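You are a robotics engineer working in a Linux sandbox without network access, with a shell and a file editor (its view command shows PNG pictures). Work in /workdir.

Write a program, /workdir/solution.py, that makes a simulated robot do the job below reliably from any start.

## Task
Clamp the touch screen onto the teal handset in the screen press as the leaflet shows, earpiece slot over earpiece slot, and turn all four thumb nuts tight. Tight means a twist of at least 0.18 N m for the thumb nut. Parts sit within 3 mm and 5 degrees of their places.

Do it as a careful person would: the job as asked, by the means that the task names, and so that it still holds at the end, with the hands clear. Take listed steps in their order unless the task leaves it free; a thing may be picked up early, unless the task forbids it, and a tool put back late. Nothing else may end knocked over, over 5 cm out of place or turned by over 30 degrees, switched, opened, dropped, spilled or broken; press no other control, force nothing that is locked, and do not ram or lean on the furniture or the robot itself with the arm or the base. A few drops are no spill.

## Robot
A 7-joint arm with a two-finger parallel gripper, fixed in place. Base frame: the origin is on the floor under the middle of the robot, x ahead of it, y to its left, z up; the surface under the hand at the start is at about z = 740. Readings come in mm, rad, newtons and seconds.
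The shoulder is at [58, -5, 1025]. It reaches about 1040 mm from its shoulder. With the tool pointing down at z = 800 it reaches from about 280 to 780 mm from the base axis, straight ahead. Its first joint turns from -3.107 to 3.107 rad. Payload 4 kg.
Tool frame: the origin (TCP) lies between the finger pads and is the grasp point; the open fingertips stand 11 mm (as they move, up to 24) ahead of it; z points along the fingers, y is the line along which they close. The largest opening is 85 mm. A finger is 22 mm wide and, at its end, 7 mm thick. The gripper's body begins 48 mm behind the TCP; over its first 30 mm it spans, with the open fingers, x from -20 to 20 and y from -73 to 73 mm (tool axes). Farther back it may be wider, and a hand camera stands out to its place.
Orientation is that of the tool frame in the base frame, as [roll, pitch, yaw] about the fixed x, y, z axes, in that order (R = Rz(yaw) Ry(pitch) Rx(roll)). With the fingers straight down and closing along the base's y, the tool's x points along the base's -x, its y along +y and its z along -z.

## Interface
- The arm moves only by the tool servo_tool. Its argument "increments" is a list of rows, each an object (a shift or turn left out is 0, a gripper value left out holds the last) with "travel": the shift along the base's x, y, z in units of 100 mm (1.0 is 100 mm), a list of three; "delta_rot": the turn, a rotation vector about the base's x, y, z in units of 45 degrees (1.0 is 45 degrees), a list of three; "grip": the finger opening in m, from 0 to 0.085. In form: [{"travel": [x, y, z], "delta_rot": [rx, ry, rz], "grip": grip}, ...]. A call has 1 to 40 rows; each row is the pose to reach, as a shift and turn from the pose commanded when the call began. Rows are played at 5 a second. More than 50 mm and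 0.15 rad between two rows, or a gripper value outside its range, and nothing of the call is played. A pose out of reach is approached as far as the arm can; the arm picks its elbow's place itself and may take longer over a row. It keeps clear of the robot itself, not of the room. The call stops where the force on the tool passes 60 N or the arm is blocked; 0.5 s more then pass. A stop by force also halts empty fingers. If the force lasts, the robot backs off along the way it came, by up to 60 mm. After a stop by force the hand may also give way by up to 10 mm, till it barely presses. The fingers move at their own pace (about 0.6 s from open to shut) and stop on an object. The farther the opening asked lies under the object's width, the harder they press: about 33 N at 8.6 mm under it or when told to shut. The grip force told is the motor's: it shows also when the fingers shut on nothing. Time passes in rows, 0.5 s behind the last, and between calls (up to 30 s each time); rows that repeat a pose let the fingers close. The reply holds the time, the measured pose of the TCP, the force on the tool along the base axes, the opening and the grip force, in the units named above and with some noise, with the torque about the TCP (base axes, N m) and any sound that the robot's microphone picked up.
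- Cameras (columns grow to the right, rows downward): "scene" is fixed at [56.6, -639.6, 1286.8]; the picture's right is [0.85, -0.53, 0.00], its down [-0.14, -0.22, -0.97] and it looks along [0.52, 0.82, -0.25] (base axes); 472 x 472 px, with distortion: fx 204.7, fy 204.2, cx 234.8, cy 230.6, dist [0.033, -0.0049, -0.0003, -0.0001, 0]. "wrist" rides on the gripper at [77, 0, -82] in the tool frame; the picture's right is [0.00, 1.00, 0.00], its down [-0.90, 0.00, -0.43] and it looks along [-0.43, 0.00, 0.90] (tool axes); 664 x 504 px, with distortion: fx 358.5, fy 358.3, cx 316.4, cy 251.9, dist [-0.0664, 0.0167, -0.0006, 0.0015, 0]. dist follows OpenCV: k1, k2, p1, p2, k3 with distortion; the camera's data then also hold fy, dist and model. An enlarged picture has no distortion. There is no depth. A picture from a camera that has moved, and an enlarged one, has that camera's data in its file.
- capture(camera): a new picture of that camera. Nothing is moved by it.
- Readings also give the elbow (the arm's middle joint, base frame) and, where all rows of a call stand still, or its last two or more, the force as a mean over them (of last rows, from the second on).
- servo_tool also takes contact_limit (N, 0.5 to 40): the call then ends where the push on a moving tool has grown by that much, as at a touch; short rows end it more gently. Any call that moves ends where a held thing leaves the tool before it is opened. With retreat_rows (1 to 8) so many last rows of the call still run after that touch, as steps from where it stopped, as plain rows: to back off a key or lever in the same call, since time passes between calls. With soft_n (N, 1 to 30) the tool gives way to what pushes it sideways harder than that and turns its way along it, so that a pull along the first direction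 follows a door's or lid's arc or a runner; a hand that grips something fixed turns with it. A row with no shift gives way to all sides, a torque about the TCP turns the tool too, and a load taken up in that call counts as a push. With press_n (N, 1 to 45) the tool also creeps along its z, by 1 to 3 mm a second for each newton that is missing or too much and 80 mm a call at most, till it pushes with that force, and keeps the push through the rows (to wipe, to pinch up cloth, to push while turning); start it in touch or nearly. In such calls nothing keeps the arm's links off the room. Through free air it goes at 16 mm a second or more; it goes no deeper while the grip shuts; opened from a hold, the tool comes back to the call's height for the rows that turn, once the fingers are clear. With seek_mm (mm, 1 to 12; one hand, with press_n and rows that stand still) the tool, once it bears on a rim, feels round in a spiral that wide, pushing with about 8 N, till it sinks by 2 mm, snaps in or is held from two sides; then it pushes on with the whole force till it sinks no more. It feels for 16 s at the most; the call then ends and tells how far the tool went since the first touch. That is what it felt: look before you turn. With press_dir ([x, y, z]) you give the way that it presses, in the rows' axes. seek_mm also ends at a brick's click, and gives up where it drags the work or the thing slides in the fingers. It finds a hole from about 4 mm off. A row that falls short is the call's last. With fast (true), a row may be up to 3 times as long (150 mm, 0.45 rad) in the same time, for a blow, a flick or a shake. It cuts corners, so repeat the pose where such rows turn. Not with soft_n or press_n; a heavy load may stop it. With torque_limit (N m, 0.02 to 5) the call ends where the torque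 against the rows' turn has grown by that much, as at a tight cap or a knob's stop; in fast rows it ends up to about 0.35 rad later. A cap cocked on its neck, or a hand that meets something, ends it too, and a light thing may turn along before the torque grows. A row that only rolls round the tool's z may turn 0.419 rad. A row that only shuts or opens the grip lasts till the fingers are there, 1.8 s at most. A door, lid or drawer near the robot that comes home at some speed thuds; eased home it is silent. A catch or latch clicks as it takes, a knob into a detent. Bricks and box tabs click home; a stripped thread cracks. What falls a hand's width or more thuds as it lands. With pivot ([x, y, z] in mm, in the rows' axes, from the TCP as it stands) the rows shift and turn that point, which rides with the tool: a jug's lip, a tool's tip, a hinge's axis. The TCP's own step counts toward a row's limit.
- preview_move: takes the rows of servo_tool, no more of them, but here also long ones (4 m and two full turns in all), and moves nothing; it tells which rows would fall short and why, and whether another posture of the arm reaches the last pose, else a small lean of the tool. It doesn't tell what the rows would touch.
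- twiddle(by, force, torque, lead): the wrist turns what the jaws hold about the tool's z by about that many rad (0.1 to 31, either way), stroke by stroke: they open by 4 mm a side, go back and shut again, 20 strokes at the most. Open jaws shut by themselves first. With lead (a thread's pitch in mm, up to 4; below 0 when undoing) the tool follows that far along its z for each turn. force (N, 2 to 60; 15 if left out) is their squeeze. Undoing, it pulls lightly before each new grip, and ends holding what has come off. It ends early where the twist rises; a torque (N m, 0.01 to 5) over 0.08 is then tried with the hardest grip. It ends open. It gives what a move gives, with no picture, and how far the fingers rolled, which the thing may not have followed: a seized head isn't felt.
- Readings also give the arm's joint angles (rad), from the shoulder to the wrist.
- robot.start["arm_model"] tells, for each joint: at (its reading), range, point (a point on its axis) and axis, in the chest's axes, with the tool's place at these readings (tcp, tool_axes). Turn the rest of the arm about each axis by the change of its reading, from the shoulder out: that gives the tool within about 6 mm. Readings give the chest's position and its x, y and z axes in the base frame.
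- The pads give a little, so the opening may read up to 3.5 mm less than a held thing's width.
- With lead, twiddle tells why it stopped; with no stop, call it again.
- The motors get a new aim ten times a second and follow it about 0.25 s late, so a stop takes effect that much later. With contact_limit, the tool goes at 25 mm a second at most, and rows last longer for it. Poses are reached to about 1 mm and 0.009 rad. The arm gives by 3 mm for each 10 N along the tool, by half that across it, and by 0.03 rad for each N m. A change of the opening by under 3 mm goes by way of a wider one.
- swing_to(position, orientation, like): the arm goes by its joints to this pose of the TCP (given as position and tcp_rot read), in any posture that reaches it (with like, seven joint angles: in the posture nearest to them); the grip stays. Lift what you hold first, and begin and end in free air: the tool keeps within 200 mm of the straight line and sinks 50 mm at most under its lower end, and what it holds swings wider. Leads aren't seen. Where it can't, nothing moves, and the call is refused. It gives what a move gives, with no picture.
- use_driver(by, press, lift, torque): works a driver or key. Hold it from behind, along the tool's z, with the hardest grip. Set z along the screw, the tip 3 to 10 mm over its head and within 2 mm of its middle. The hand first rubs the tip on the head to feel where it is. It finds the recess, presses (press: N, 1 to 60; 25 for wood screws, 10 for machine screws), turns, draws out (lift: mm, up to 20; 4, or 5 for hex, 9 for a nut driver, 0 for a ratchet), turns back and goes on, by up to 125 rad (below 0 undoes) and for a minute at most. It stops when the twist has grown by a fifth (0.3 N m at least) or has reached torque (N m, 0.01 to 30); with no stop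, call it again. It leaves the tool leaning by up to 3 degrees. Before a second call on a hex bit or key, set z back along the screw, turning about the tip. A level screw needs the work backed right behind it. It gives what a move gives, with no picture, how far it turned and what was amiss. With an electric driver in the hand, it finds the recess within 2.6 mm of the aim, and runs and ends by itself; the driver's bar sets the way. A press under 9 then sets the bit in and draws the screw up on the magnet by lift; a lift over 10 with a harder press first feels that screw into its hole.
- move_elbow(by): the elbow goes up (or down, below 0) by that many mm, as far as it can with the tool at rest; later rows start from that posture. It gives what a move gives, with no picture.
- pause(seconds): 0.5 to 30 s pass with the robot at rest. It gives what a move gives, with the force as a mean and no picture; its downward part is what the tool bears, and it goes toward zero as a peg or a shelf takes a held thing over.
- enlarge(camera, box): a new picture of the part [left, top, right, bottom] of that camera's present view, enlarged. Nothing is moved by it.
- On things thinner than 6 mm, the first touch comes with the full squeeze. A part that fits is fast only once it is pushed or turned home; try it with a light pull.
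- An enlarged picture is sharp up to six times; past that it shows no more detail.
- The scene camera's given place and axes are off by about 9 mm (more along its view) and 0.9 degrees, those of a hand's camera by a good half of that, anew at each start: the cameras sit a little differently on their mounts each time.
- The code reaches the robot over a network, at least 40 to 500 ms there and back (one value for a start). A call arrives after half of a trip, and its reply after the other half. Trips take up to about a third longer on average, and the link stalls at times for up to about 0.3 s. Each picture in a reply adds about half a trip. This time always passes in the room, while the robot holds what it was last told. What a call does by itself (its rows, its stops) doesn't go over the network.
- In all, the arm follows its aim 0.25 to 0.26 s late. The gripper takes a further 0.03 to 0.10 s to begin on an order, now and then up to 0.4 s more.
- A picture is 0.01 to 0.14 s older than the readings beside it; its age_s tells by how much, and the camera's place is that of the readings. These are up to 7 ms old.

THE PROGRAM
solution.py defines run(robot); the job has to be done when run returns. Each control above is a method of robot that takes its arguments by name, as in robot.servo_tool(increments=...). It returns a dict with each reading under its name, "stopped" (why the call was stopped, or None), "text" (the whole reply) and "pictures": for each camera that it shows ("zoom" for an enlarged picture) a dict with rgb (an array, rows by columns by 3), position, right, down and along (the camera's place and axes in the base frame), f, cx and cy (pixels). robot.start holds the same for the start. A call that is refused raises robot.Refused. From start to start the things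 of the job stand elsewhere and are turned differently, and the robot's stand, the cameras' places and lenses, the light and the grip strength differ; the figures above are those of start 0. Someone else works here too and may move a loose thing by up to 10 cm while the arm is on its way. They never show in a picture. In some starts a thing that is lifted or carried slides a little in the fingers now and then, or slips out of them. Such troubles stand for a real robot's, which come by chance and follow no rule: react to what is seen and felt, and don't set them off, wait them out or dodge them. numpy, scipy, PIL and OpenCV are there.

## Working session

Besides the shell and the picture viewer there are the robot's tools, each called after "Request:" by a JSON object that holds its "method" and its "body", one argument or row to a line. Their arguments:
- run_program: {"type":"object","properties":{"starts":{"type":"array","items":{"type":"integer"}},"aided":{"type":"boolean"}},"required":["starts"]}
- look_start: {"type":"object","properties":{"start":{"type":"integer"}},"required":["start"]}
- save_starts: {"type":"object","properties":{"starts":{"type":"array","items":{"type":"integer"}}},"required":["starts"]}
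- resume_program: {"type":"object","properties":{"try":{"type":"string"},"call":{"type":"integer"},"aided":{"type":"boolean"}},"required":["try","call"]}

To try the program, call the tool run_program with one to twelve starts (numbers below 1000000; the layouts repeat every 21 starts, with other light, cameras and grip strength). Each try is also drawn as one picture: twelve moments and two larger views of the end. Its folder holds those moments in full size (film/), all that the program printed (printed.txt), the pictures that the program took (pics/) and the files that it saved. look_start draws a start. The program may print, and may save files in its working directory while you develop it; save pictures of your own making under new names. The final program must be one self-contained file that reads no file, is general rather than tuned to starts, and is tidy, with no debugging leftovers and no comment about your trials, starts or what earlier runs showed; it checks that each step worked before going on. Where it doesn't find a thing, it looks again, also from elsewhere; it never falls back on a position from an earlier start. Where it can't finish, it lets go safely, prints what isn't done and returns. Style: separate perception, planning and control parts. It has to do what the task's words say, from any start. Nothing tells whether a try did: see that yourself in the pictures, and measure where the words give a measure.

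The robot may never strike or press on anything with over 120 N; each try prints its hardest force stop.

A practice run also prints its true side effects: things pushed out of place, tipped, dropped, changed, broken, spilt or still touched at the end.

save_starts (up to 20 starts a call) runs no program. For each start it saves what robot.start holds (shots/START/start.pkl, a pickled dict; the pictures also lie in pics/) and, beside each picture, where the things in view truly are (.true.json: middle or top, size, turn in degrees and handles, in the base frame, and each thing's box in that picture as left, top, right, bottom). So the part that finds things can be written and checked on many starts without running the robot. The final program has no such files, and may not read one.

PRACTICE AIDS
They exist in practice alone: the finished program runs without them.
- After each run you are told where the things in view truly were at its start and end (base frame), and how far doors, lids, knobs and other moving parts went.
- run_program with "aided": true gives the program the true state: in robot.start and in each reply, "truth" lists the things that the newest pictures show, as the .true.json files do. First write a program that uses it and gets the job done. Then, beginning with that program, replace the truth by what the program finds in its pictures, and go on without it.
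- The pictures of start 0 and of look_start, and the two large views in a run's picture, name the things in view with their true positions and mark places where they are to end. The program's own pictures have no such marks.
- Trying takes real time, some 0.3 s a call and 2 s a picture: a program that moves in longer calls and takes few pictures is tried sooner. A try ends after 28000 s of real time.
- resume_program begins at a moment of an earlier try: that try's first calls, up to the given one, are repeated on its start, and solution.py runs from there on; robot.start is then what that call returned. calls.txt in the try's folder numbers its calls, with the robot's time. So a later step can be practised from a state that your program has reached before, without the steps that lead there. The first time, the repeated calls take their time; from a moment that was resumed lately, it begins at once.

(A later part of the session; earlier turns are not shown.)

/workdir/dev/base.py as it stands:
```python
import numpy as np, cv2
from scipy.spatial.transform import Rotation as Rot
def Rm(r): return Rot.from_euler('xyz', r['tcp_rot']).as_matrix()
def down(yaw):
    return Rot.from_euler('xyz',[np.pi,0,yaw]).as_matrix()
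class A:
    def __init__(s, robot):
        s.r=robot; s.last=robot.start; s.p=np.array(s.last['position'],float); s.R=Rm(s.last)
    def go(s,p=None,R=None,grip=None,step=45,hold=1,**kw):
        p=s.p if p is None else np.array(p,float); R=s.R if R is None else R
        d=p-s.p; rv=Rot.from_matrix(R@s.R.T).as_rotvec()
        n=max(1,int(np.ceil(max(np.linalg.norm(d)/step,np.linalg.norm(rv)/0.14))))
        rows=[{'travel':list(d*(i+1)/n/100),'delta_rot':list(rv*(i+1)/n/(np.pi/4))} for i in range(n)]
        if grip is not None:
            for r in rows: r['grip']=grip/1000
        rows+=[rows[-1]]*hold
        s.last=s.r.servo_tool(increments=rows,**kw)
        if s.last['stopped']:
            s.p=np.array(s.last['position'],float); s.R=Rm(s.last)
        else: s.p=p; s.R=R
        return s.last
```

View /workdir/view/a.png

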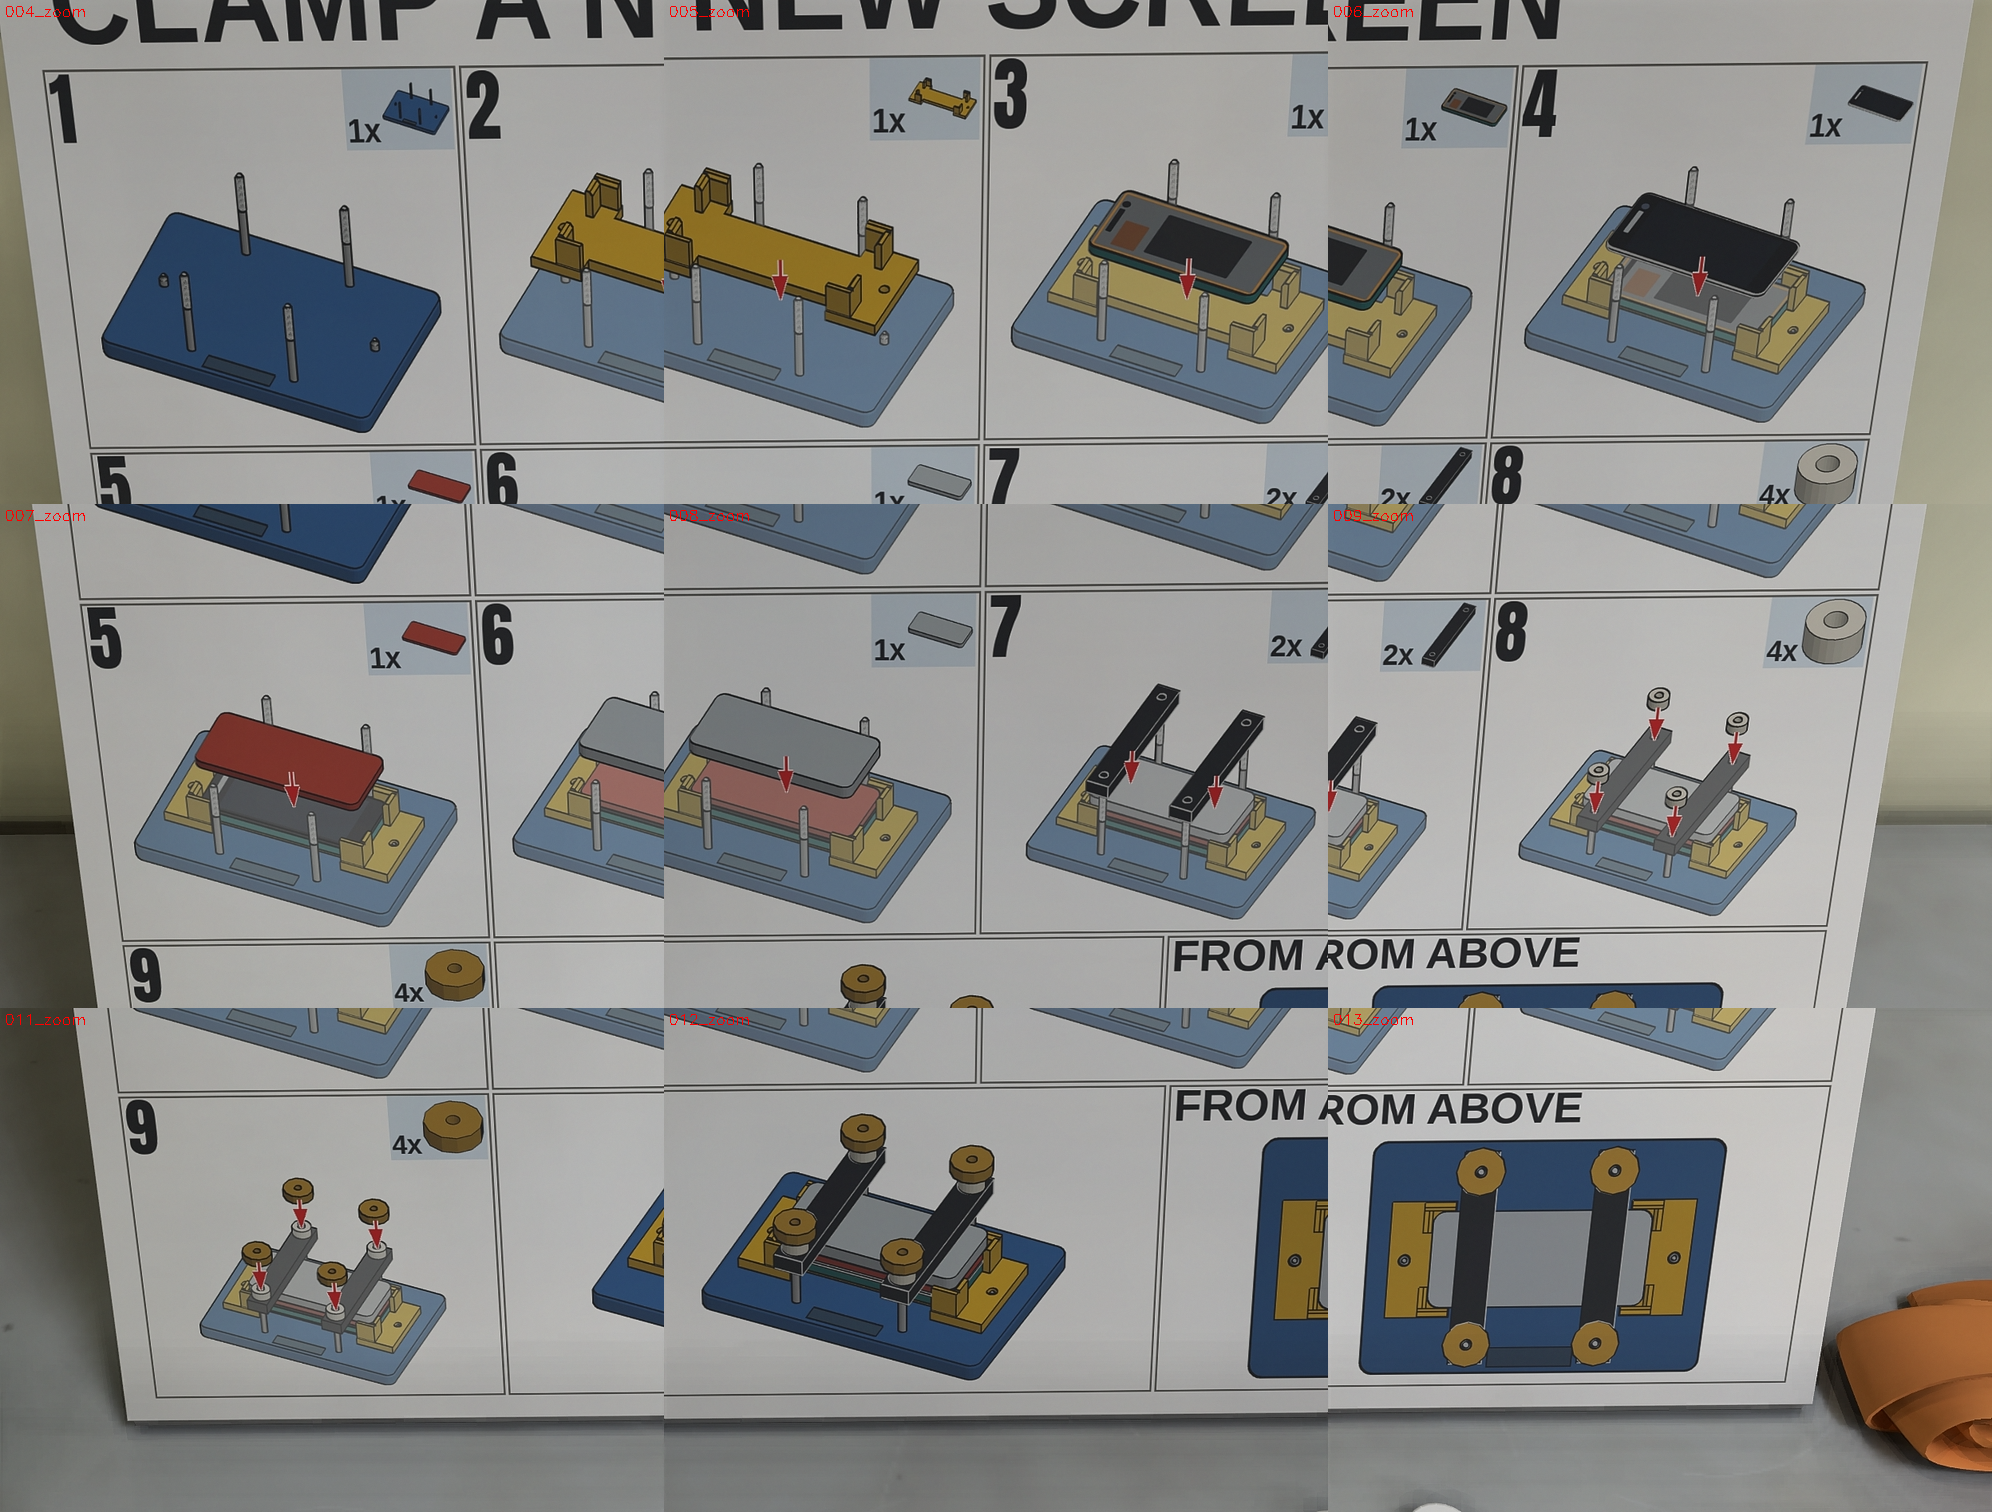

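View /workdir/view/b.png

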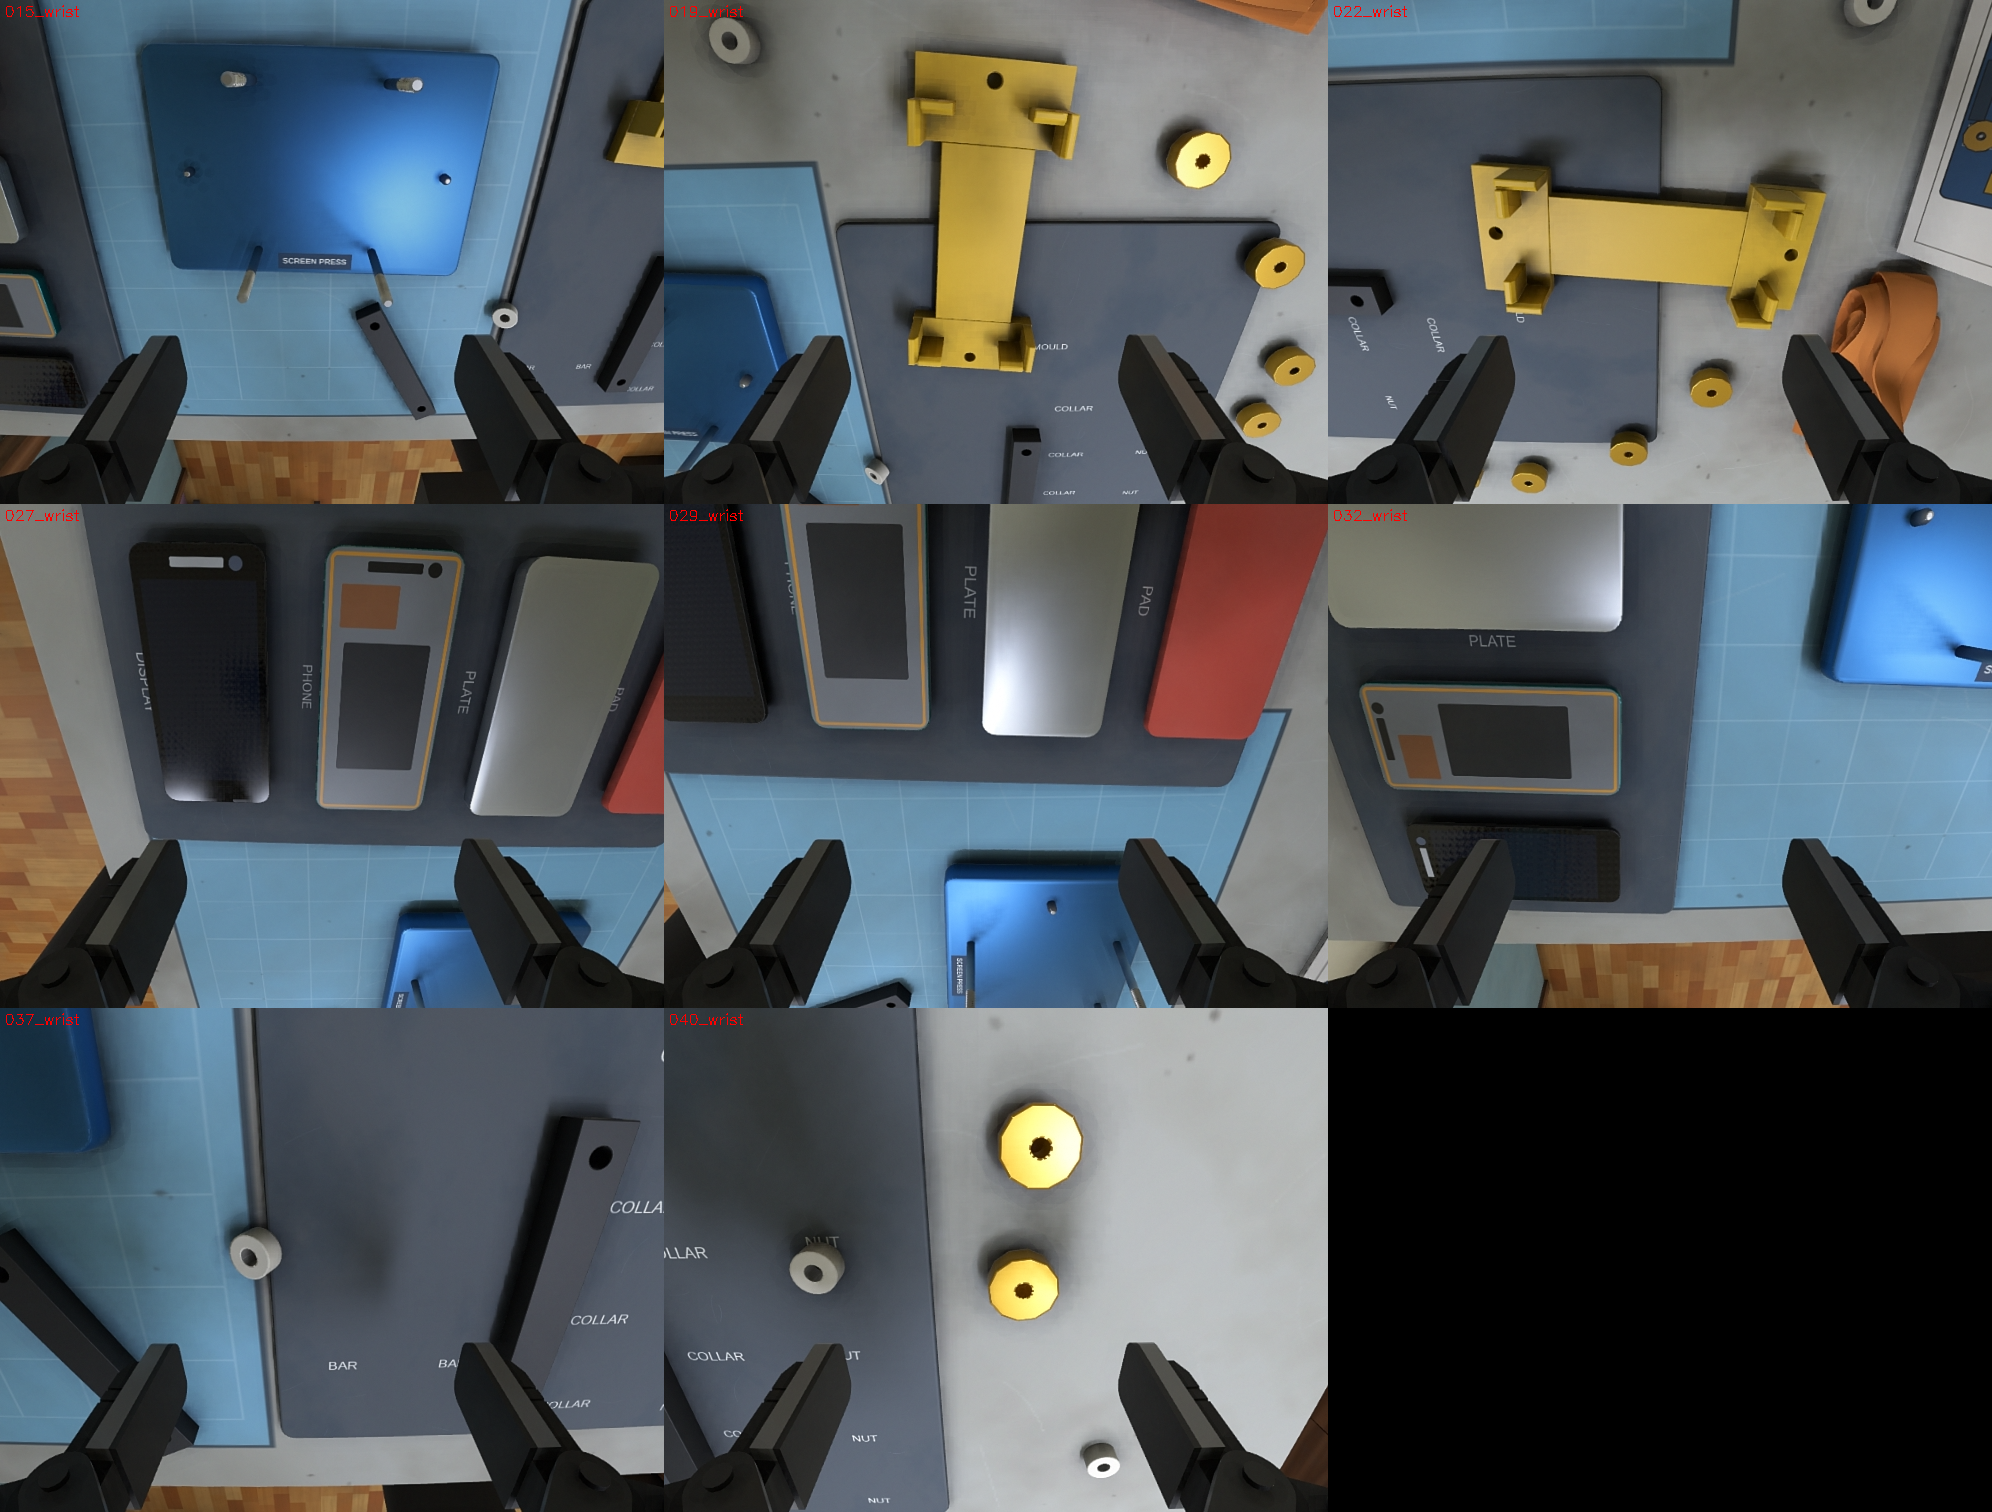

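```bash
cd /workdir; cat > dev/lay.py <<'E'
import json,numpy as np
for s in range(20):
    T={}
    for c in ('scene','wrist'):
        for x in json.load(open(f'shots/{s}/pics/000_{c}.true.json'))['things']:
            T[(x['name'],tuple(x['centre']))]=x
    out=[]
    for x in T.values():
        c=np.array(x['centre']); d=np.hypot(c[0]-60,c[1])
        az=np.degrees(np.arctan2(c[1],c[0]-60))
        f=''
        if d>715 or d<280:
            a=np.radians(x['yaw']-az)
            f+=f" r={d:.0f}"
            if x['size'][0]>100: f+=f" perp={abs(d*np.sin(a)):.0f}"
            elif x['size'][1]>100: f+=f" perp={abs(d*np.cos(a)):.0f}"
        if x['tilt']: f+=f" tilt={x['tilt']}"
        if f: out.append(x['name'].split()[-1]+f)
    b=[x for x in T.values() if x['name']=='press base'][0]
    print(s,len(T),'base r=%.0f'%np.hypot(b['centre'][0]-60,b['centre'][1]),'|',' ; '.join(out))
E
python3 dev/lay.py; python3 -c "import numpy,scipy,cv2,PIL;print(numpy.__version__,scipy.__version__,cv2.__version__,PIL.__version__)"; python3 -c "import matplotlib" ; python3 -c "import numba"; python3 -c "import mujoco"
```

```text
0 16 base r=635 | handset r=755 perp=409 ; pad r=856 perp=575 ; plate r=802 perp=492 ; collar tilt=27 ; collar r=751
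1 16 base r=642 | pad r=781 perp=631 ; plate r=716 perp=549 ; nut tilt=3
2 16 base r=563 | collar tilt=31 ; nut tilt=4
3 14 base r=645 | pad r=759 perp=669
4 16 base r=525 | mould r=775 perp=640 tilt=4 ; pad r=825 perp=734 ; plate r=752 perp=651 ; bar r=742 perp=12 tilt=22
5 16 base r=581 | pad r=749 perp=628 ; collar tilt=25
6 16 base r=620 | pad r=738 perp=638 ; nut tilt=34 ; nut r=723
7 16 base r=630 | base tilt=2 ; pad r=776 perp=607
8 16 base r=565 | mould r=718 perp=717 tilt=5 ; pad r=769 perp=693 ; nut r=786 ; nut tilt=23
9 16 base r=510 | mould r=812 perp=669 tilt=4 ; pad r=784 perp=715 ; bar tilt=21 ; nut tilt=33 ; nut r=776
10 14 base r=644 | mould r=788 perp=247 ; pad r=780 perp=738 ; nut r=798 ; nut tilt=36 ; nut r=729
11 16 base r=661 | mould r=791 perp=612 tilt=5 ; pad r=717 perp=669 ; collar r=718
12 16 base r=594 | bar tilt=2 ; collar r=723 ; nut tilt=34 ; nut tilt=31
13 16 base r=677 | pad r=835 perp=757 ; plate r=760 perp=673 ; collar r=805 ; nut tilt=30 ; nut r=727 tilt=32
14 16 base r=690 | pad r=806 perp=614 ; plate r=745 perp=532 ; nut r=727
15 16 base r=578 | bar tilt=4 ; collar tilt=26 ; nut tilt=37 ; nut tilt=25
16 16 base r=586 | pad r=764 perp=646 ; collar r=746 ; nut r=735 ; nut r=716
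17 15 base r=493 | mould tilt=5 ; bar tilt=7 ; bar tilt=5 ; nut tilt=30
18 16 base r=601 | bar tilt=15 ; nut tilt=25 ; nut tilt=4
19 16 base r=635 | pad r=752 perp=658 ; bar tilt=10 ; collar tilt=36 ; nut tilt=4 ; nut tilt=35
2.3.5 1.16.1 4.12.0 12.3.0Traceback (most recent call last):
  File "<string>", line 1, in <module>
    import matplotlib
ModuleNotFoundError: No module named 'matplotlib'
Traceback (most recent call last):
  File "<string>", line 1, in <module>
    import numba
ModuleNotFoundError: No module named 'numba'
```

```bash
cd /workdir; cat >> dev/base.py <<'E'
import pickle
CAMP=np.array([77,0,-82.]); CAMZ=np.array([-0.431,0,0.9023]); CAMY=np.array([-0.9023,0,-0.431])
def ori(yaw,pitch=0,roll=0):
    return down(np.radians(yaw))@Rot.from_euler('yx',np.radians([pitch,roll])).as_matrix()
def view(a,P,R,d,v=-0.2):
    ray=CAMZ+v*CAMY; ray/=np.linalg.norm(ray)
    p=np.array(P)-R@(CAMP+ray*d)
    return a.go(p,R,hold=2)
LOG=[]
def shot(a,tag,z=None,c=(316,180)):
    if z is None: r=a.r.capture(camera='wrist'); pic=r['pictures']['wrist']
    else:
        w,h=332/z,252/z
        r=a.r.enlarge(camera='wrist',box=[int(c[0]-w),int(c[1]-h),int(c[0]+w),int(c[1]+h)]); pic=r['pictures']['zoom']
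    LOG.append(dict(tag=tag,pic=pic,last={k:v for k,v in a.last.items() if k!='pictures'},truth=r.get('truth'),keys=list(r.keys())))
def save(robot):
    pickle.dump(dict(start=robot.start,log=LOG),open('log.pkl','wb'))
E
cp dev/base.py solution.py; cat >> solution.py <<'E'
def run(robot):
    a=A(robot)
    B=[586,355,760]
    for yaw,pitch in [(180,0),(120,0),(60,-20),(0,0),(0,20),(-60,0),(-100,-20),(0,-35)]:
        r=view(a,B,ori(yaw,pitch),270); print(r['position'],r['stopped'],r['joint angles'])
        shot(a,'base'); shot(a,'base',1.8)
    M=[677,125,760]
    for yaw,pitch in [(0,20),(-90,0),(-90,-25),(0,-10),(90,0),(90,-25),(170,0)]:
        r=view(a,M,ori(yaw,pitch),230); print(r['position'],r['stopped'],r['joint angles'])
        shot(a,'mould'); shot(a,'mould',2)
    for P in ([450,620,756],):
      for yaw,pitch in [(170,0),(90,20),(90,-35),(0,0),(-70,-35)]:
        r=view(a,P,ori(yaw,pitch),230); print(r['position'],r['stopped'],r['joint angles'])
        shot(a,'lay'); shot(a,'lay',2)
    a.go(a.p+[0,0,100])
    r=view(a,[560,560,756],ori(90,40),230); print(r['position'],r['stopped'],r['joint angles'])
    shot(a,'lay'); shot(a,'lay',2)
    a.go([450,300,950],ori(90))
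    for P in ([459,93,755],[538,-2,752],[529,-81,750]):
      for yaw,pitch in [(90,20),(0,-10),(-90,-20)]:
        r=view(a,P,ori(yaw,pitch),200); print(r['position'],r['stopped'],r['joint angles'])
        shot(a,'small',2.2 if P[1]>50 else 6)
    a.go([450,0,950],ori(0))
    for g in (85,60,40,28,18,0):
        r=a.go(grip=g,hold=3); print(g,r['width'],r['gripper_force'])
        shot(a,'fing%d'%g)
    save(robot)
    T={}
    for l in LOG:
        for t in l['truth'] or []: T[t['name']]=t
    for t in T.values(): print(t)
E
```

```text
(no output)
```

Request:
{"method": "run_program", "body": {
  "starts": [0],
  "aided": true
}}

```text
start 0: the program ran to its end; ended at 142 s after 96 calls; force stops 0; side effects: none; picture: runs/005_start0/film.png
truly, at the start (base frame, mm): press base middle [586.0, 355.0, 779.0], turned -92.0 degrees; alignment mould middle [677.0, 125.0, 759.0], turned 175.0 degrees; glued teal handset middle [491.0, 620.0, 756.0], turned -92.0 degrees; touch screen middle [408.0, 623.0, 754.0], turned -92.0 degrees; silicone pad middle [657.0, 613.0, 756.0], turned -92.0 degrees; pressure plate middle [574.0, 616.0, 758.0], turned -92.0 degrees; clamp bar middle [421.0, 287.0, 746.0], turned -62.0 degrees; clamp bar middle [459.0, 93.0, 751.0], turned 89.0 degrees; nylon collar middle [415.0, -132.0, 744.0], turned -102.0 degrees; nylon collar middle [538.0, -2.0, 749.0], turned 169.0 degrees; nylon collar middle [474.0, 209.0, 748.0], turned 121.0 degrees; nylon collar middle [773.0, 235.0, 744.0], turned 27.0 degrees; thumb nut middle [529.0, -81.0, 746.0], turned 172.0 degrees; thumb nut middle [582.0, -84.0, 746.0], turned 135.0 degrees; thumb nut middle [664.0, -39.0, 751.0], turned 37.0 degrees; thumb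 nut middle [720.0, 17.0, 746.0], turned -144.0 degrees
truly, at the end (base frame, mm): press base middle [586.0, 355.0, 779.0], turned -92.0 degrees; alignment mould middle [677.0, 125.0, 759.0], turned 175.0 degrees; glued teal handset middle [491.0, 620.0, 756.0], turned -92.0 degrees; touch screen middle [408.0, 623.0, 754.0], turned -92.0 degrees; silicone pad middle [657.0, 613.0, 756.0], turned -92.0 degrees; pressure plate middle [574.0, 616.0, 758.0], turned -92.0 degrees; clamp bar middle [421.0, 287.0, 746.0], turned -62.0 degrees; clamp bar middle [459.0, 93.0, 751.0], turned 89.0 degrees; nylon collar middle [415.0, -132.0, 744.0], turned -102.0 degrees; nylon collar middle [538.0, -2.0, 749.0], turned 169.0 degrees; nylon collar middle [474.0, 209.0, 748.0], turned 121.0 degrees; nylon collar middle [773.0, 235.0, 744.0], turned 27.0 degrees; thumb nut middle [529.0, -81.0, 746.0], turned 172.0 degrees; thumb nut middle [582.0, -84.0, 746.0], turned 135.0 degrees; thumb nut middle [664.0, -39.0, 751.0], turned 37.0 degrees; thumb nut middle [720.0, 17.0, 746.0], turned -144.0 degrees
81, -0.728, 1.911, 2.32]
[508.9, -150.4, 879.9] None [0.08, 0.578, 0.845, 1.93, -0.984, 0.909, 1.126]
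[516.8, -162.2, 878.5] None [0.483, 0.84, 1.319, 1.854, -0.981, 1.025, -0.593]
[507.7, -294.3, 858.4] None [-0.841, 1.321, -0.145, 0.457, -0.344, 2.049, 2.119]
[499.5, -228.5, 877.0] None [-0.532, 0.539, 0.195, 1.796, -0.6, 0.77, 0.925]
[506.8, -241.9, 877.1] None [0.068, 0.641, 0.833, 1.778, -0.639, 0.792, -0.742]
85 85.2 0.0
60 60.0 0.0
40 40.4 0.0
28 28.4 0.0
18 18.5 0.0
0 0.0 24.0
{'name': 'press base', 'centre': [586.0, 355.0, 779.0], 'size': [200.0, 140.0, 78.0], 'yaw': -92.0, 'tilt': 0, 'foot_top_z': [740.0, 818.0]}
{'name': 'alignment mould', 'centre': [677.0, 125.0, 759.0], 'size': [174.0, 70.0, 28.0], 'yaw': 175.0, 'tilt': 0, 'foot_top_z': [745.0, 773.0]}
{'name': 'glued teal handset', 'centre': [491.0, 620.0, 756.0], 'size': [126.0, 58.0, 7.0], 'yaw': -92.0, 'tilt': 0, 'foot_top_z': [753.0, 760.0]}
{'name': 'touch screen', 'centre': [408.0, 623.0, 754.0], 'size': [126.0, 58.0, 3.0], 'yaw': -92.0, 'tilt': 0, 'foot_top_z': [753.0, 756.0]}
{'name': 'silicone pad', 'centre': [657.0, 613.0, 756.0], 'size': [126.0, 58.0, 6.0], 'yaw': -92.0, 'tilt': 0, 'foot_top_z': [753.0, 759.0]}
{'name': 'pressure plate', 'centre': [574.0, 616.0, 758.0], 'size': [126.0, 58.0, 10.0], 'yaw': -92.0, 'tilt': 0, 'foot_top_z': [753.0, 763.0]}
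{'name': 'clamp bar', 'centre': [459.0, 93.0, 751.0], 'size': [20.0, 128.0, 12.0], 'yaw': 89.0, 'tilt': 0, 'foot_top_z': [745.0, 757.0]}
{'name': 'nylon collar', 'centre': [773.0, 235.0, 744.0], 'size': [18.0, 18.0, 9.0], 'yaw': 27.0, 'tilt': 0, 'foot_top_z': [740.0, 749.0]}
{'name': 'thumb nut', 'centre': [720.0, 17.0, 746.0], 'size': [28.0, 28.0, 13.0], 'yaw': -144.0, 'tilt': 0, 'foot_top_z': [740.0, 753.0]}
{'name': 'leaflet', 'centre': [914.0, 327.0, 873.0], 'size': [420.0, 193.0, 265.0], 'yaw': -90.0, 'tilt': 0, 'foot_top_z': [740.0, 1005.0]}
{'name': 'clamp parts board', 'centre': [525.0, 80.0, 742.0], 'size': [250.0, 320.0, 5.0], 'yaw': -90.0, 'tilt': 0, 'foot_top_z': [740.0, 745.0]}
{'name': 'layer parts board', 'centre': [526.0, 618.0, 746.0], 'size': [200.0, 340.0, 13.0], 'yaw': -92.0, 'tilt': 0, 'foot_top_z': [740.0, 753.0]}
{'name': 'orange cloth', 'centre': [819.0, 29.0, 757.0], 'corners': [[832.0, -61.0, 741.0], [842.0, 102.0, 749.0], [812.0, 103.0, 745.0], [803.0, -54.0, 751.0]], 'top_z': 800.0, 'own_corners': [[802.0, 2.0, 741.0], [832.0, -61.0, 741.0], [839.0, -32.0, 767.0], [812.0, 16.0, 800.0]], 'lies_open': 0.16}
```

```bash
cd /workdir; ls runs/005_start0; head -32 runs/005_start0/printed.txt; python3 - <<'E'
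import pickle,cv2,numpy as np
L=pickle.load(open('runs/005_start0/log.pkl','rb'))['log']
print(L[0]['keys'], L[0]['last'].keys())
def sheet(idx,out,nc=3):
    ims=[]
    for i in idx:
        im=L[i]['pic']['rgb'][:,:,::-1].copy(); cv2.putText(im,str(i),(4,20),0,0.7,(0,0,255),2)
        im=cv2.copyMakeBorder(im,0,504-im.shape[0],0,664-im.shape[1],0); ims.append(im)
    while len(ims)%nc: ims.append(ims[0]*0)
    cv2.imwrite(out,np.vstack([np.hstack(ims[i:i+nc]) for i in range(0,len(ims),nc)]))
print([(i,l['tag']) for i,l in enumerate(L)])
sheet([1,5,9,15,17,19,21,23,27],'view/a.png')
sheet([33,35,37,39,41,42,43,44,45],'view/b.png')
sheet([46,47,48,49,50,52,54,55,56],'view/c.png')
E
```

```text
calls.txt
film
film.png
log.pkl
pics
printed.txt
solution.py
[596.2, 355.3, 938.3] None [0.365, 0.993, -0.717, 0.763, 0.585, 1.527, 2.306]
[591.8, 345.4, 939.4] None [0.394, 0.932, -0.524, 0.82, 0.415, 1.473, 1.325]
[601.4, 373.3, 936.1] None [0.649, 1.262, -0.316, 0.04, 0.433, 1.99, 0.93]
[565.4, 327.9, 943.4] None [0.56, 0.709, -0.164, 1.187, 0.271, 1.166, -0.283]
[505.0, 328.3, 929.3] None [0.939, 0.504, 0.112, 1.735, 0.595, 0.677, -0.791]
[569.9, 337.9, 943.1] None [0.721, 0.866, 0.154, 0.866, 0.042, 1.48, -1.173]
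[568.0, 278.2, 935.6] None [0.489, 0.679, 0.159, 1.262, -0.305, 1.171, -1.494]
[624.5, 305.6, 924.9] None [0.38, 1.286, 0.318, 0.042, -0.597, 2.046, -0.71]
[555.6, 78.0, 895.7] None [-0.272, 0.44, -0.482, 2.229, -0.667, -0.183, 0.422]
[621.0, 97.4, 911.9] None [0.967, 1.114, 1.496, 1.381, -0.892, 1.34, -1.391]
[622.2, 36.1, 907.7] None [0.628, 0.932, 1.295, 1.501, -1.108, 1.382, -1.045]
[626.0, 76.3, 913.5] None [0.604, 0.826, 1.052, 1.435, -0.922, 1.272, 0.346]
[622.0, 56.8, 912.2] None [0.23, 0.887, 0.646, 1.087, -0.721, 1.56, 1.761]
[621.9, 117.6, 907.2] None [0.572, 0.962, 0.812, 0.983, -0.494, 1.55, 1.414]
[641.5, 74.2, 911.8] None [0.258, 1.091, 0.45, 0.559, -0.305, 1.857, 2.759]
[449.3, 494.1, 908.2] None [0.84, 1.283, 0.368, 0.098, -0.536, 2.051, 1.911]
[428.9, 429.0, 894.0] None [0.798, 0.677, 0.412, 1.7, -1.145, 1.016, 1.662]
[429.8, 537.2, 894.9] None [0.997, 1.265, 0.649, 0.162, -0.653, 1.943, 0.438]
[408.2, 471.5, 908.7] None [1.805, 0.869, 1.227, 1.698, -0.836, 0.731, -0.562]
[451.7, 412.8, 894.6] None [1.424, 0.925, 1.267, 1.545, -1.08, 1.248, -1.457]
[538.3, 305.5, 863.5] None [0.398, 1.091, 0.611, 1.592, -1.59, 1.723, 2.347]
[438.1, -119.9, 864.0] None [-0.34, 0.946, 0.62, 1.494, -0.792, 1.731, 2.621]
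[428.6, -55.1, 881.9] None [0.578, 0.499, 1.265, 2.283, -1.121, 0.881, 1.251]
[437.5, -67.4, 881.6] None [0.878, 0.897, 1.648, 2.152, -1.054, 1.11, -0.534]
[516.3, -214.6, 859.4] None [-0.588, 1.148, 0.363, 0.881, -0.728, 1.911, 2.32]
[508.9, -150.4, 879.9] None [0.08, 0.578, 0.845, 1.93, -0.984, 0.909, 1.126]
[516.8, -162.2, 878.5] None [0.483, 0.84, 1.319, 1.854, -0.981, 1.025, -0.593]
[507.7, -294.3, 858.4] None [-0.841, 1.321, -0.145, 0.457, -0.344, 2.049, 2.119]
[499.5, -228.5, 877.0] None [-0.532, 0.539, 0.195, 1.796, -0.6, 0.77, 0.925]
[506.8, -241.9, 877.1] None [0.068, 0.641, 0.833, 1.778, -0.639, 0.792, -0.742]
85 85.2 0.0
60 60.0 0.0
['stopped', 'text', 'taken', 'truth', 'pictures'] dict_keys(['stopped', 'text', 'clock', 'position', 'tcp_rot', 'ft_force', 'mean force', 'torque', 'width', 'gripper_force', 'joint angles', 'elbow', "joints allow a turn about the tool's z of", 'chest position', 'chest axes', 'truth'])
[(0, 'base'), (1, 'base'), (2, 'base'), (3, 'base'), (4, 'base'), (5, 'base'), (6, 'base'), (7, 'base'), (8, 'base'), (9, 'base'), (10, 'base'), (11, 'base'), (12, 'base'), (13, 'base'), (14, 'base'), (15, 'base'), (16, 'mould'), (17, 'mould'), (18, 'mould'), (19, 'mould'), (20, 'mould'), (21, 'mould'), (22, 'mould'), (23, 'mould'), (24, 'mould'), (25, 'mould'), (26, 'mould'), (27, 'mould'), (28, 'mould'), (29, 'mould'), (30, 'lay'), (31, 'lay'), (32, 'lay'), (33, 'lay'), (34, 'lay'), (35, 'lay'), (36, 'lay'), (37, 'lay'), (38, 'lay'), (39, 'lay'), (40, 'lay'), (41, 'lay'), (42, 'small'), (43, 'small'), (44, 'small'), (45, 'small'), (46, 'small'), (47, 'small'), (48, 'small'), (49, 'small'), (50, 'small'), (51, 'fing85'), (52, 'fing60'), (53, 'fing40'), (54, 'fing28'), (55, 'fing18'), (56, 'fing0')]
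```

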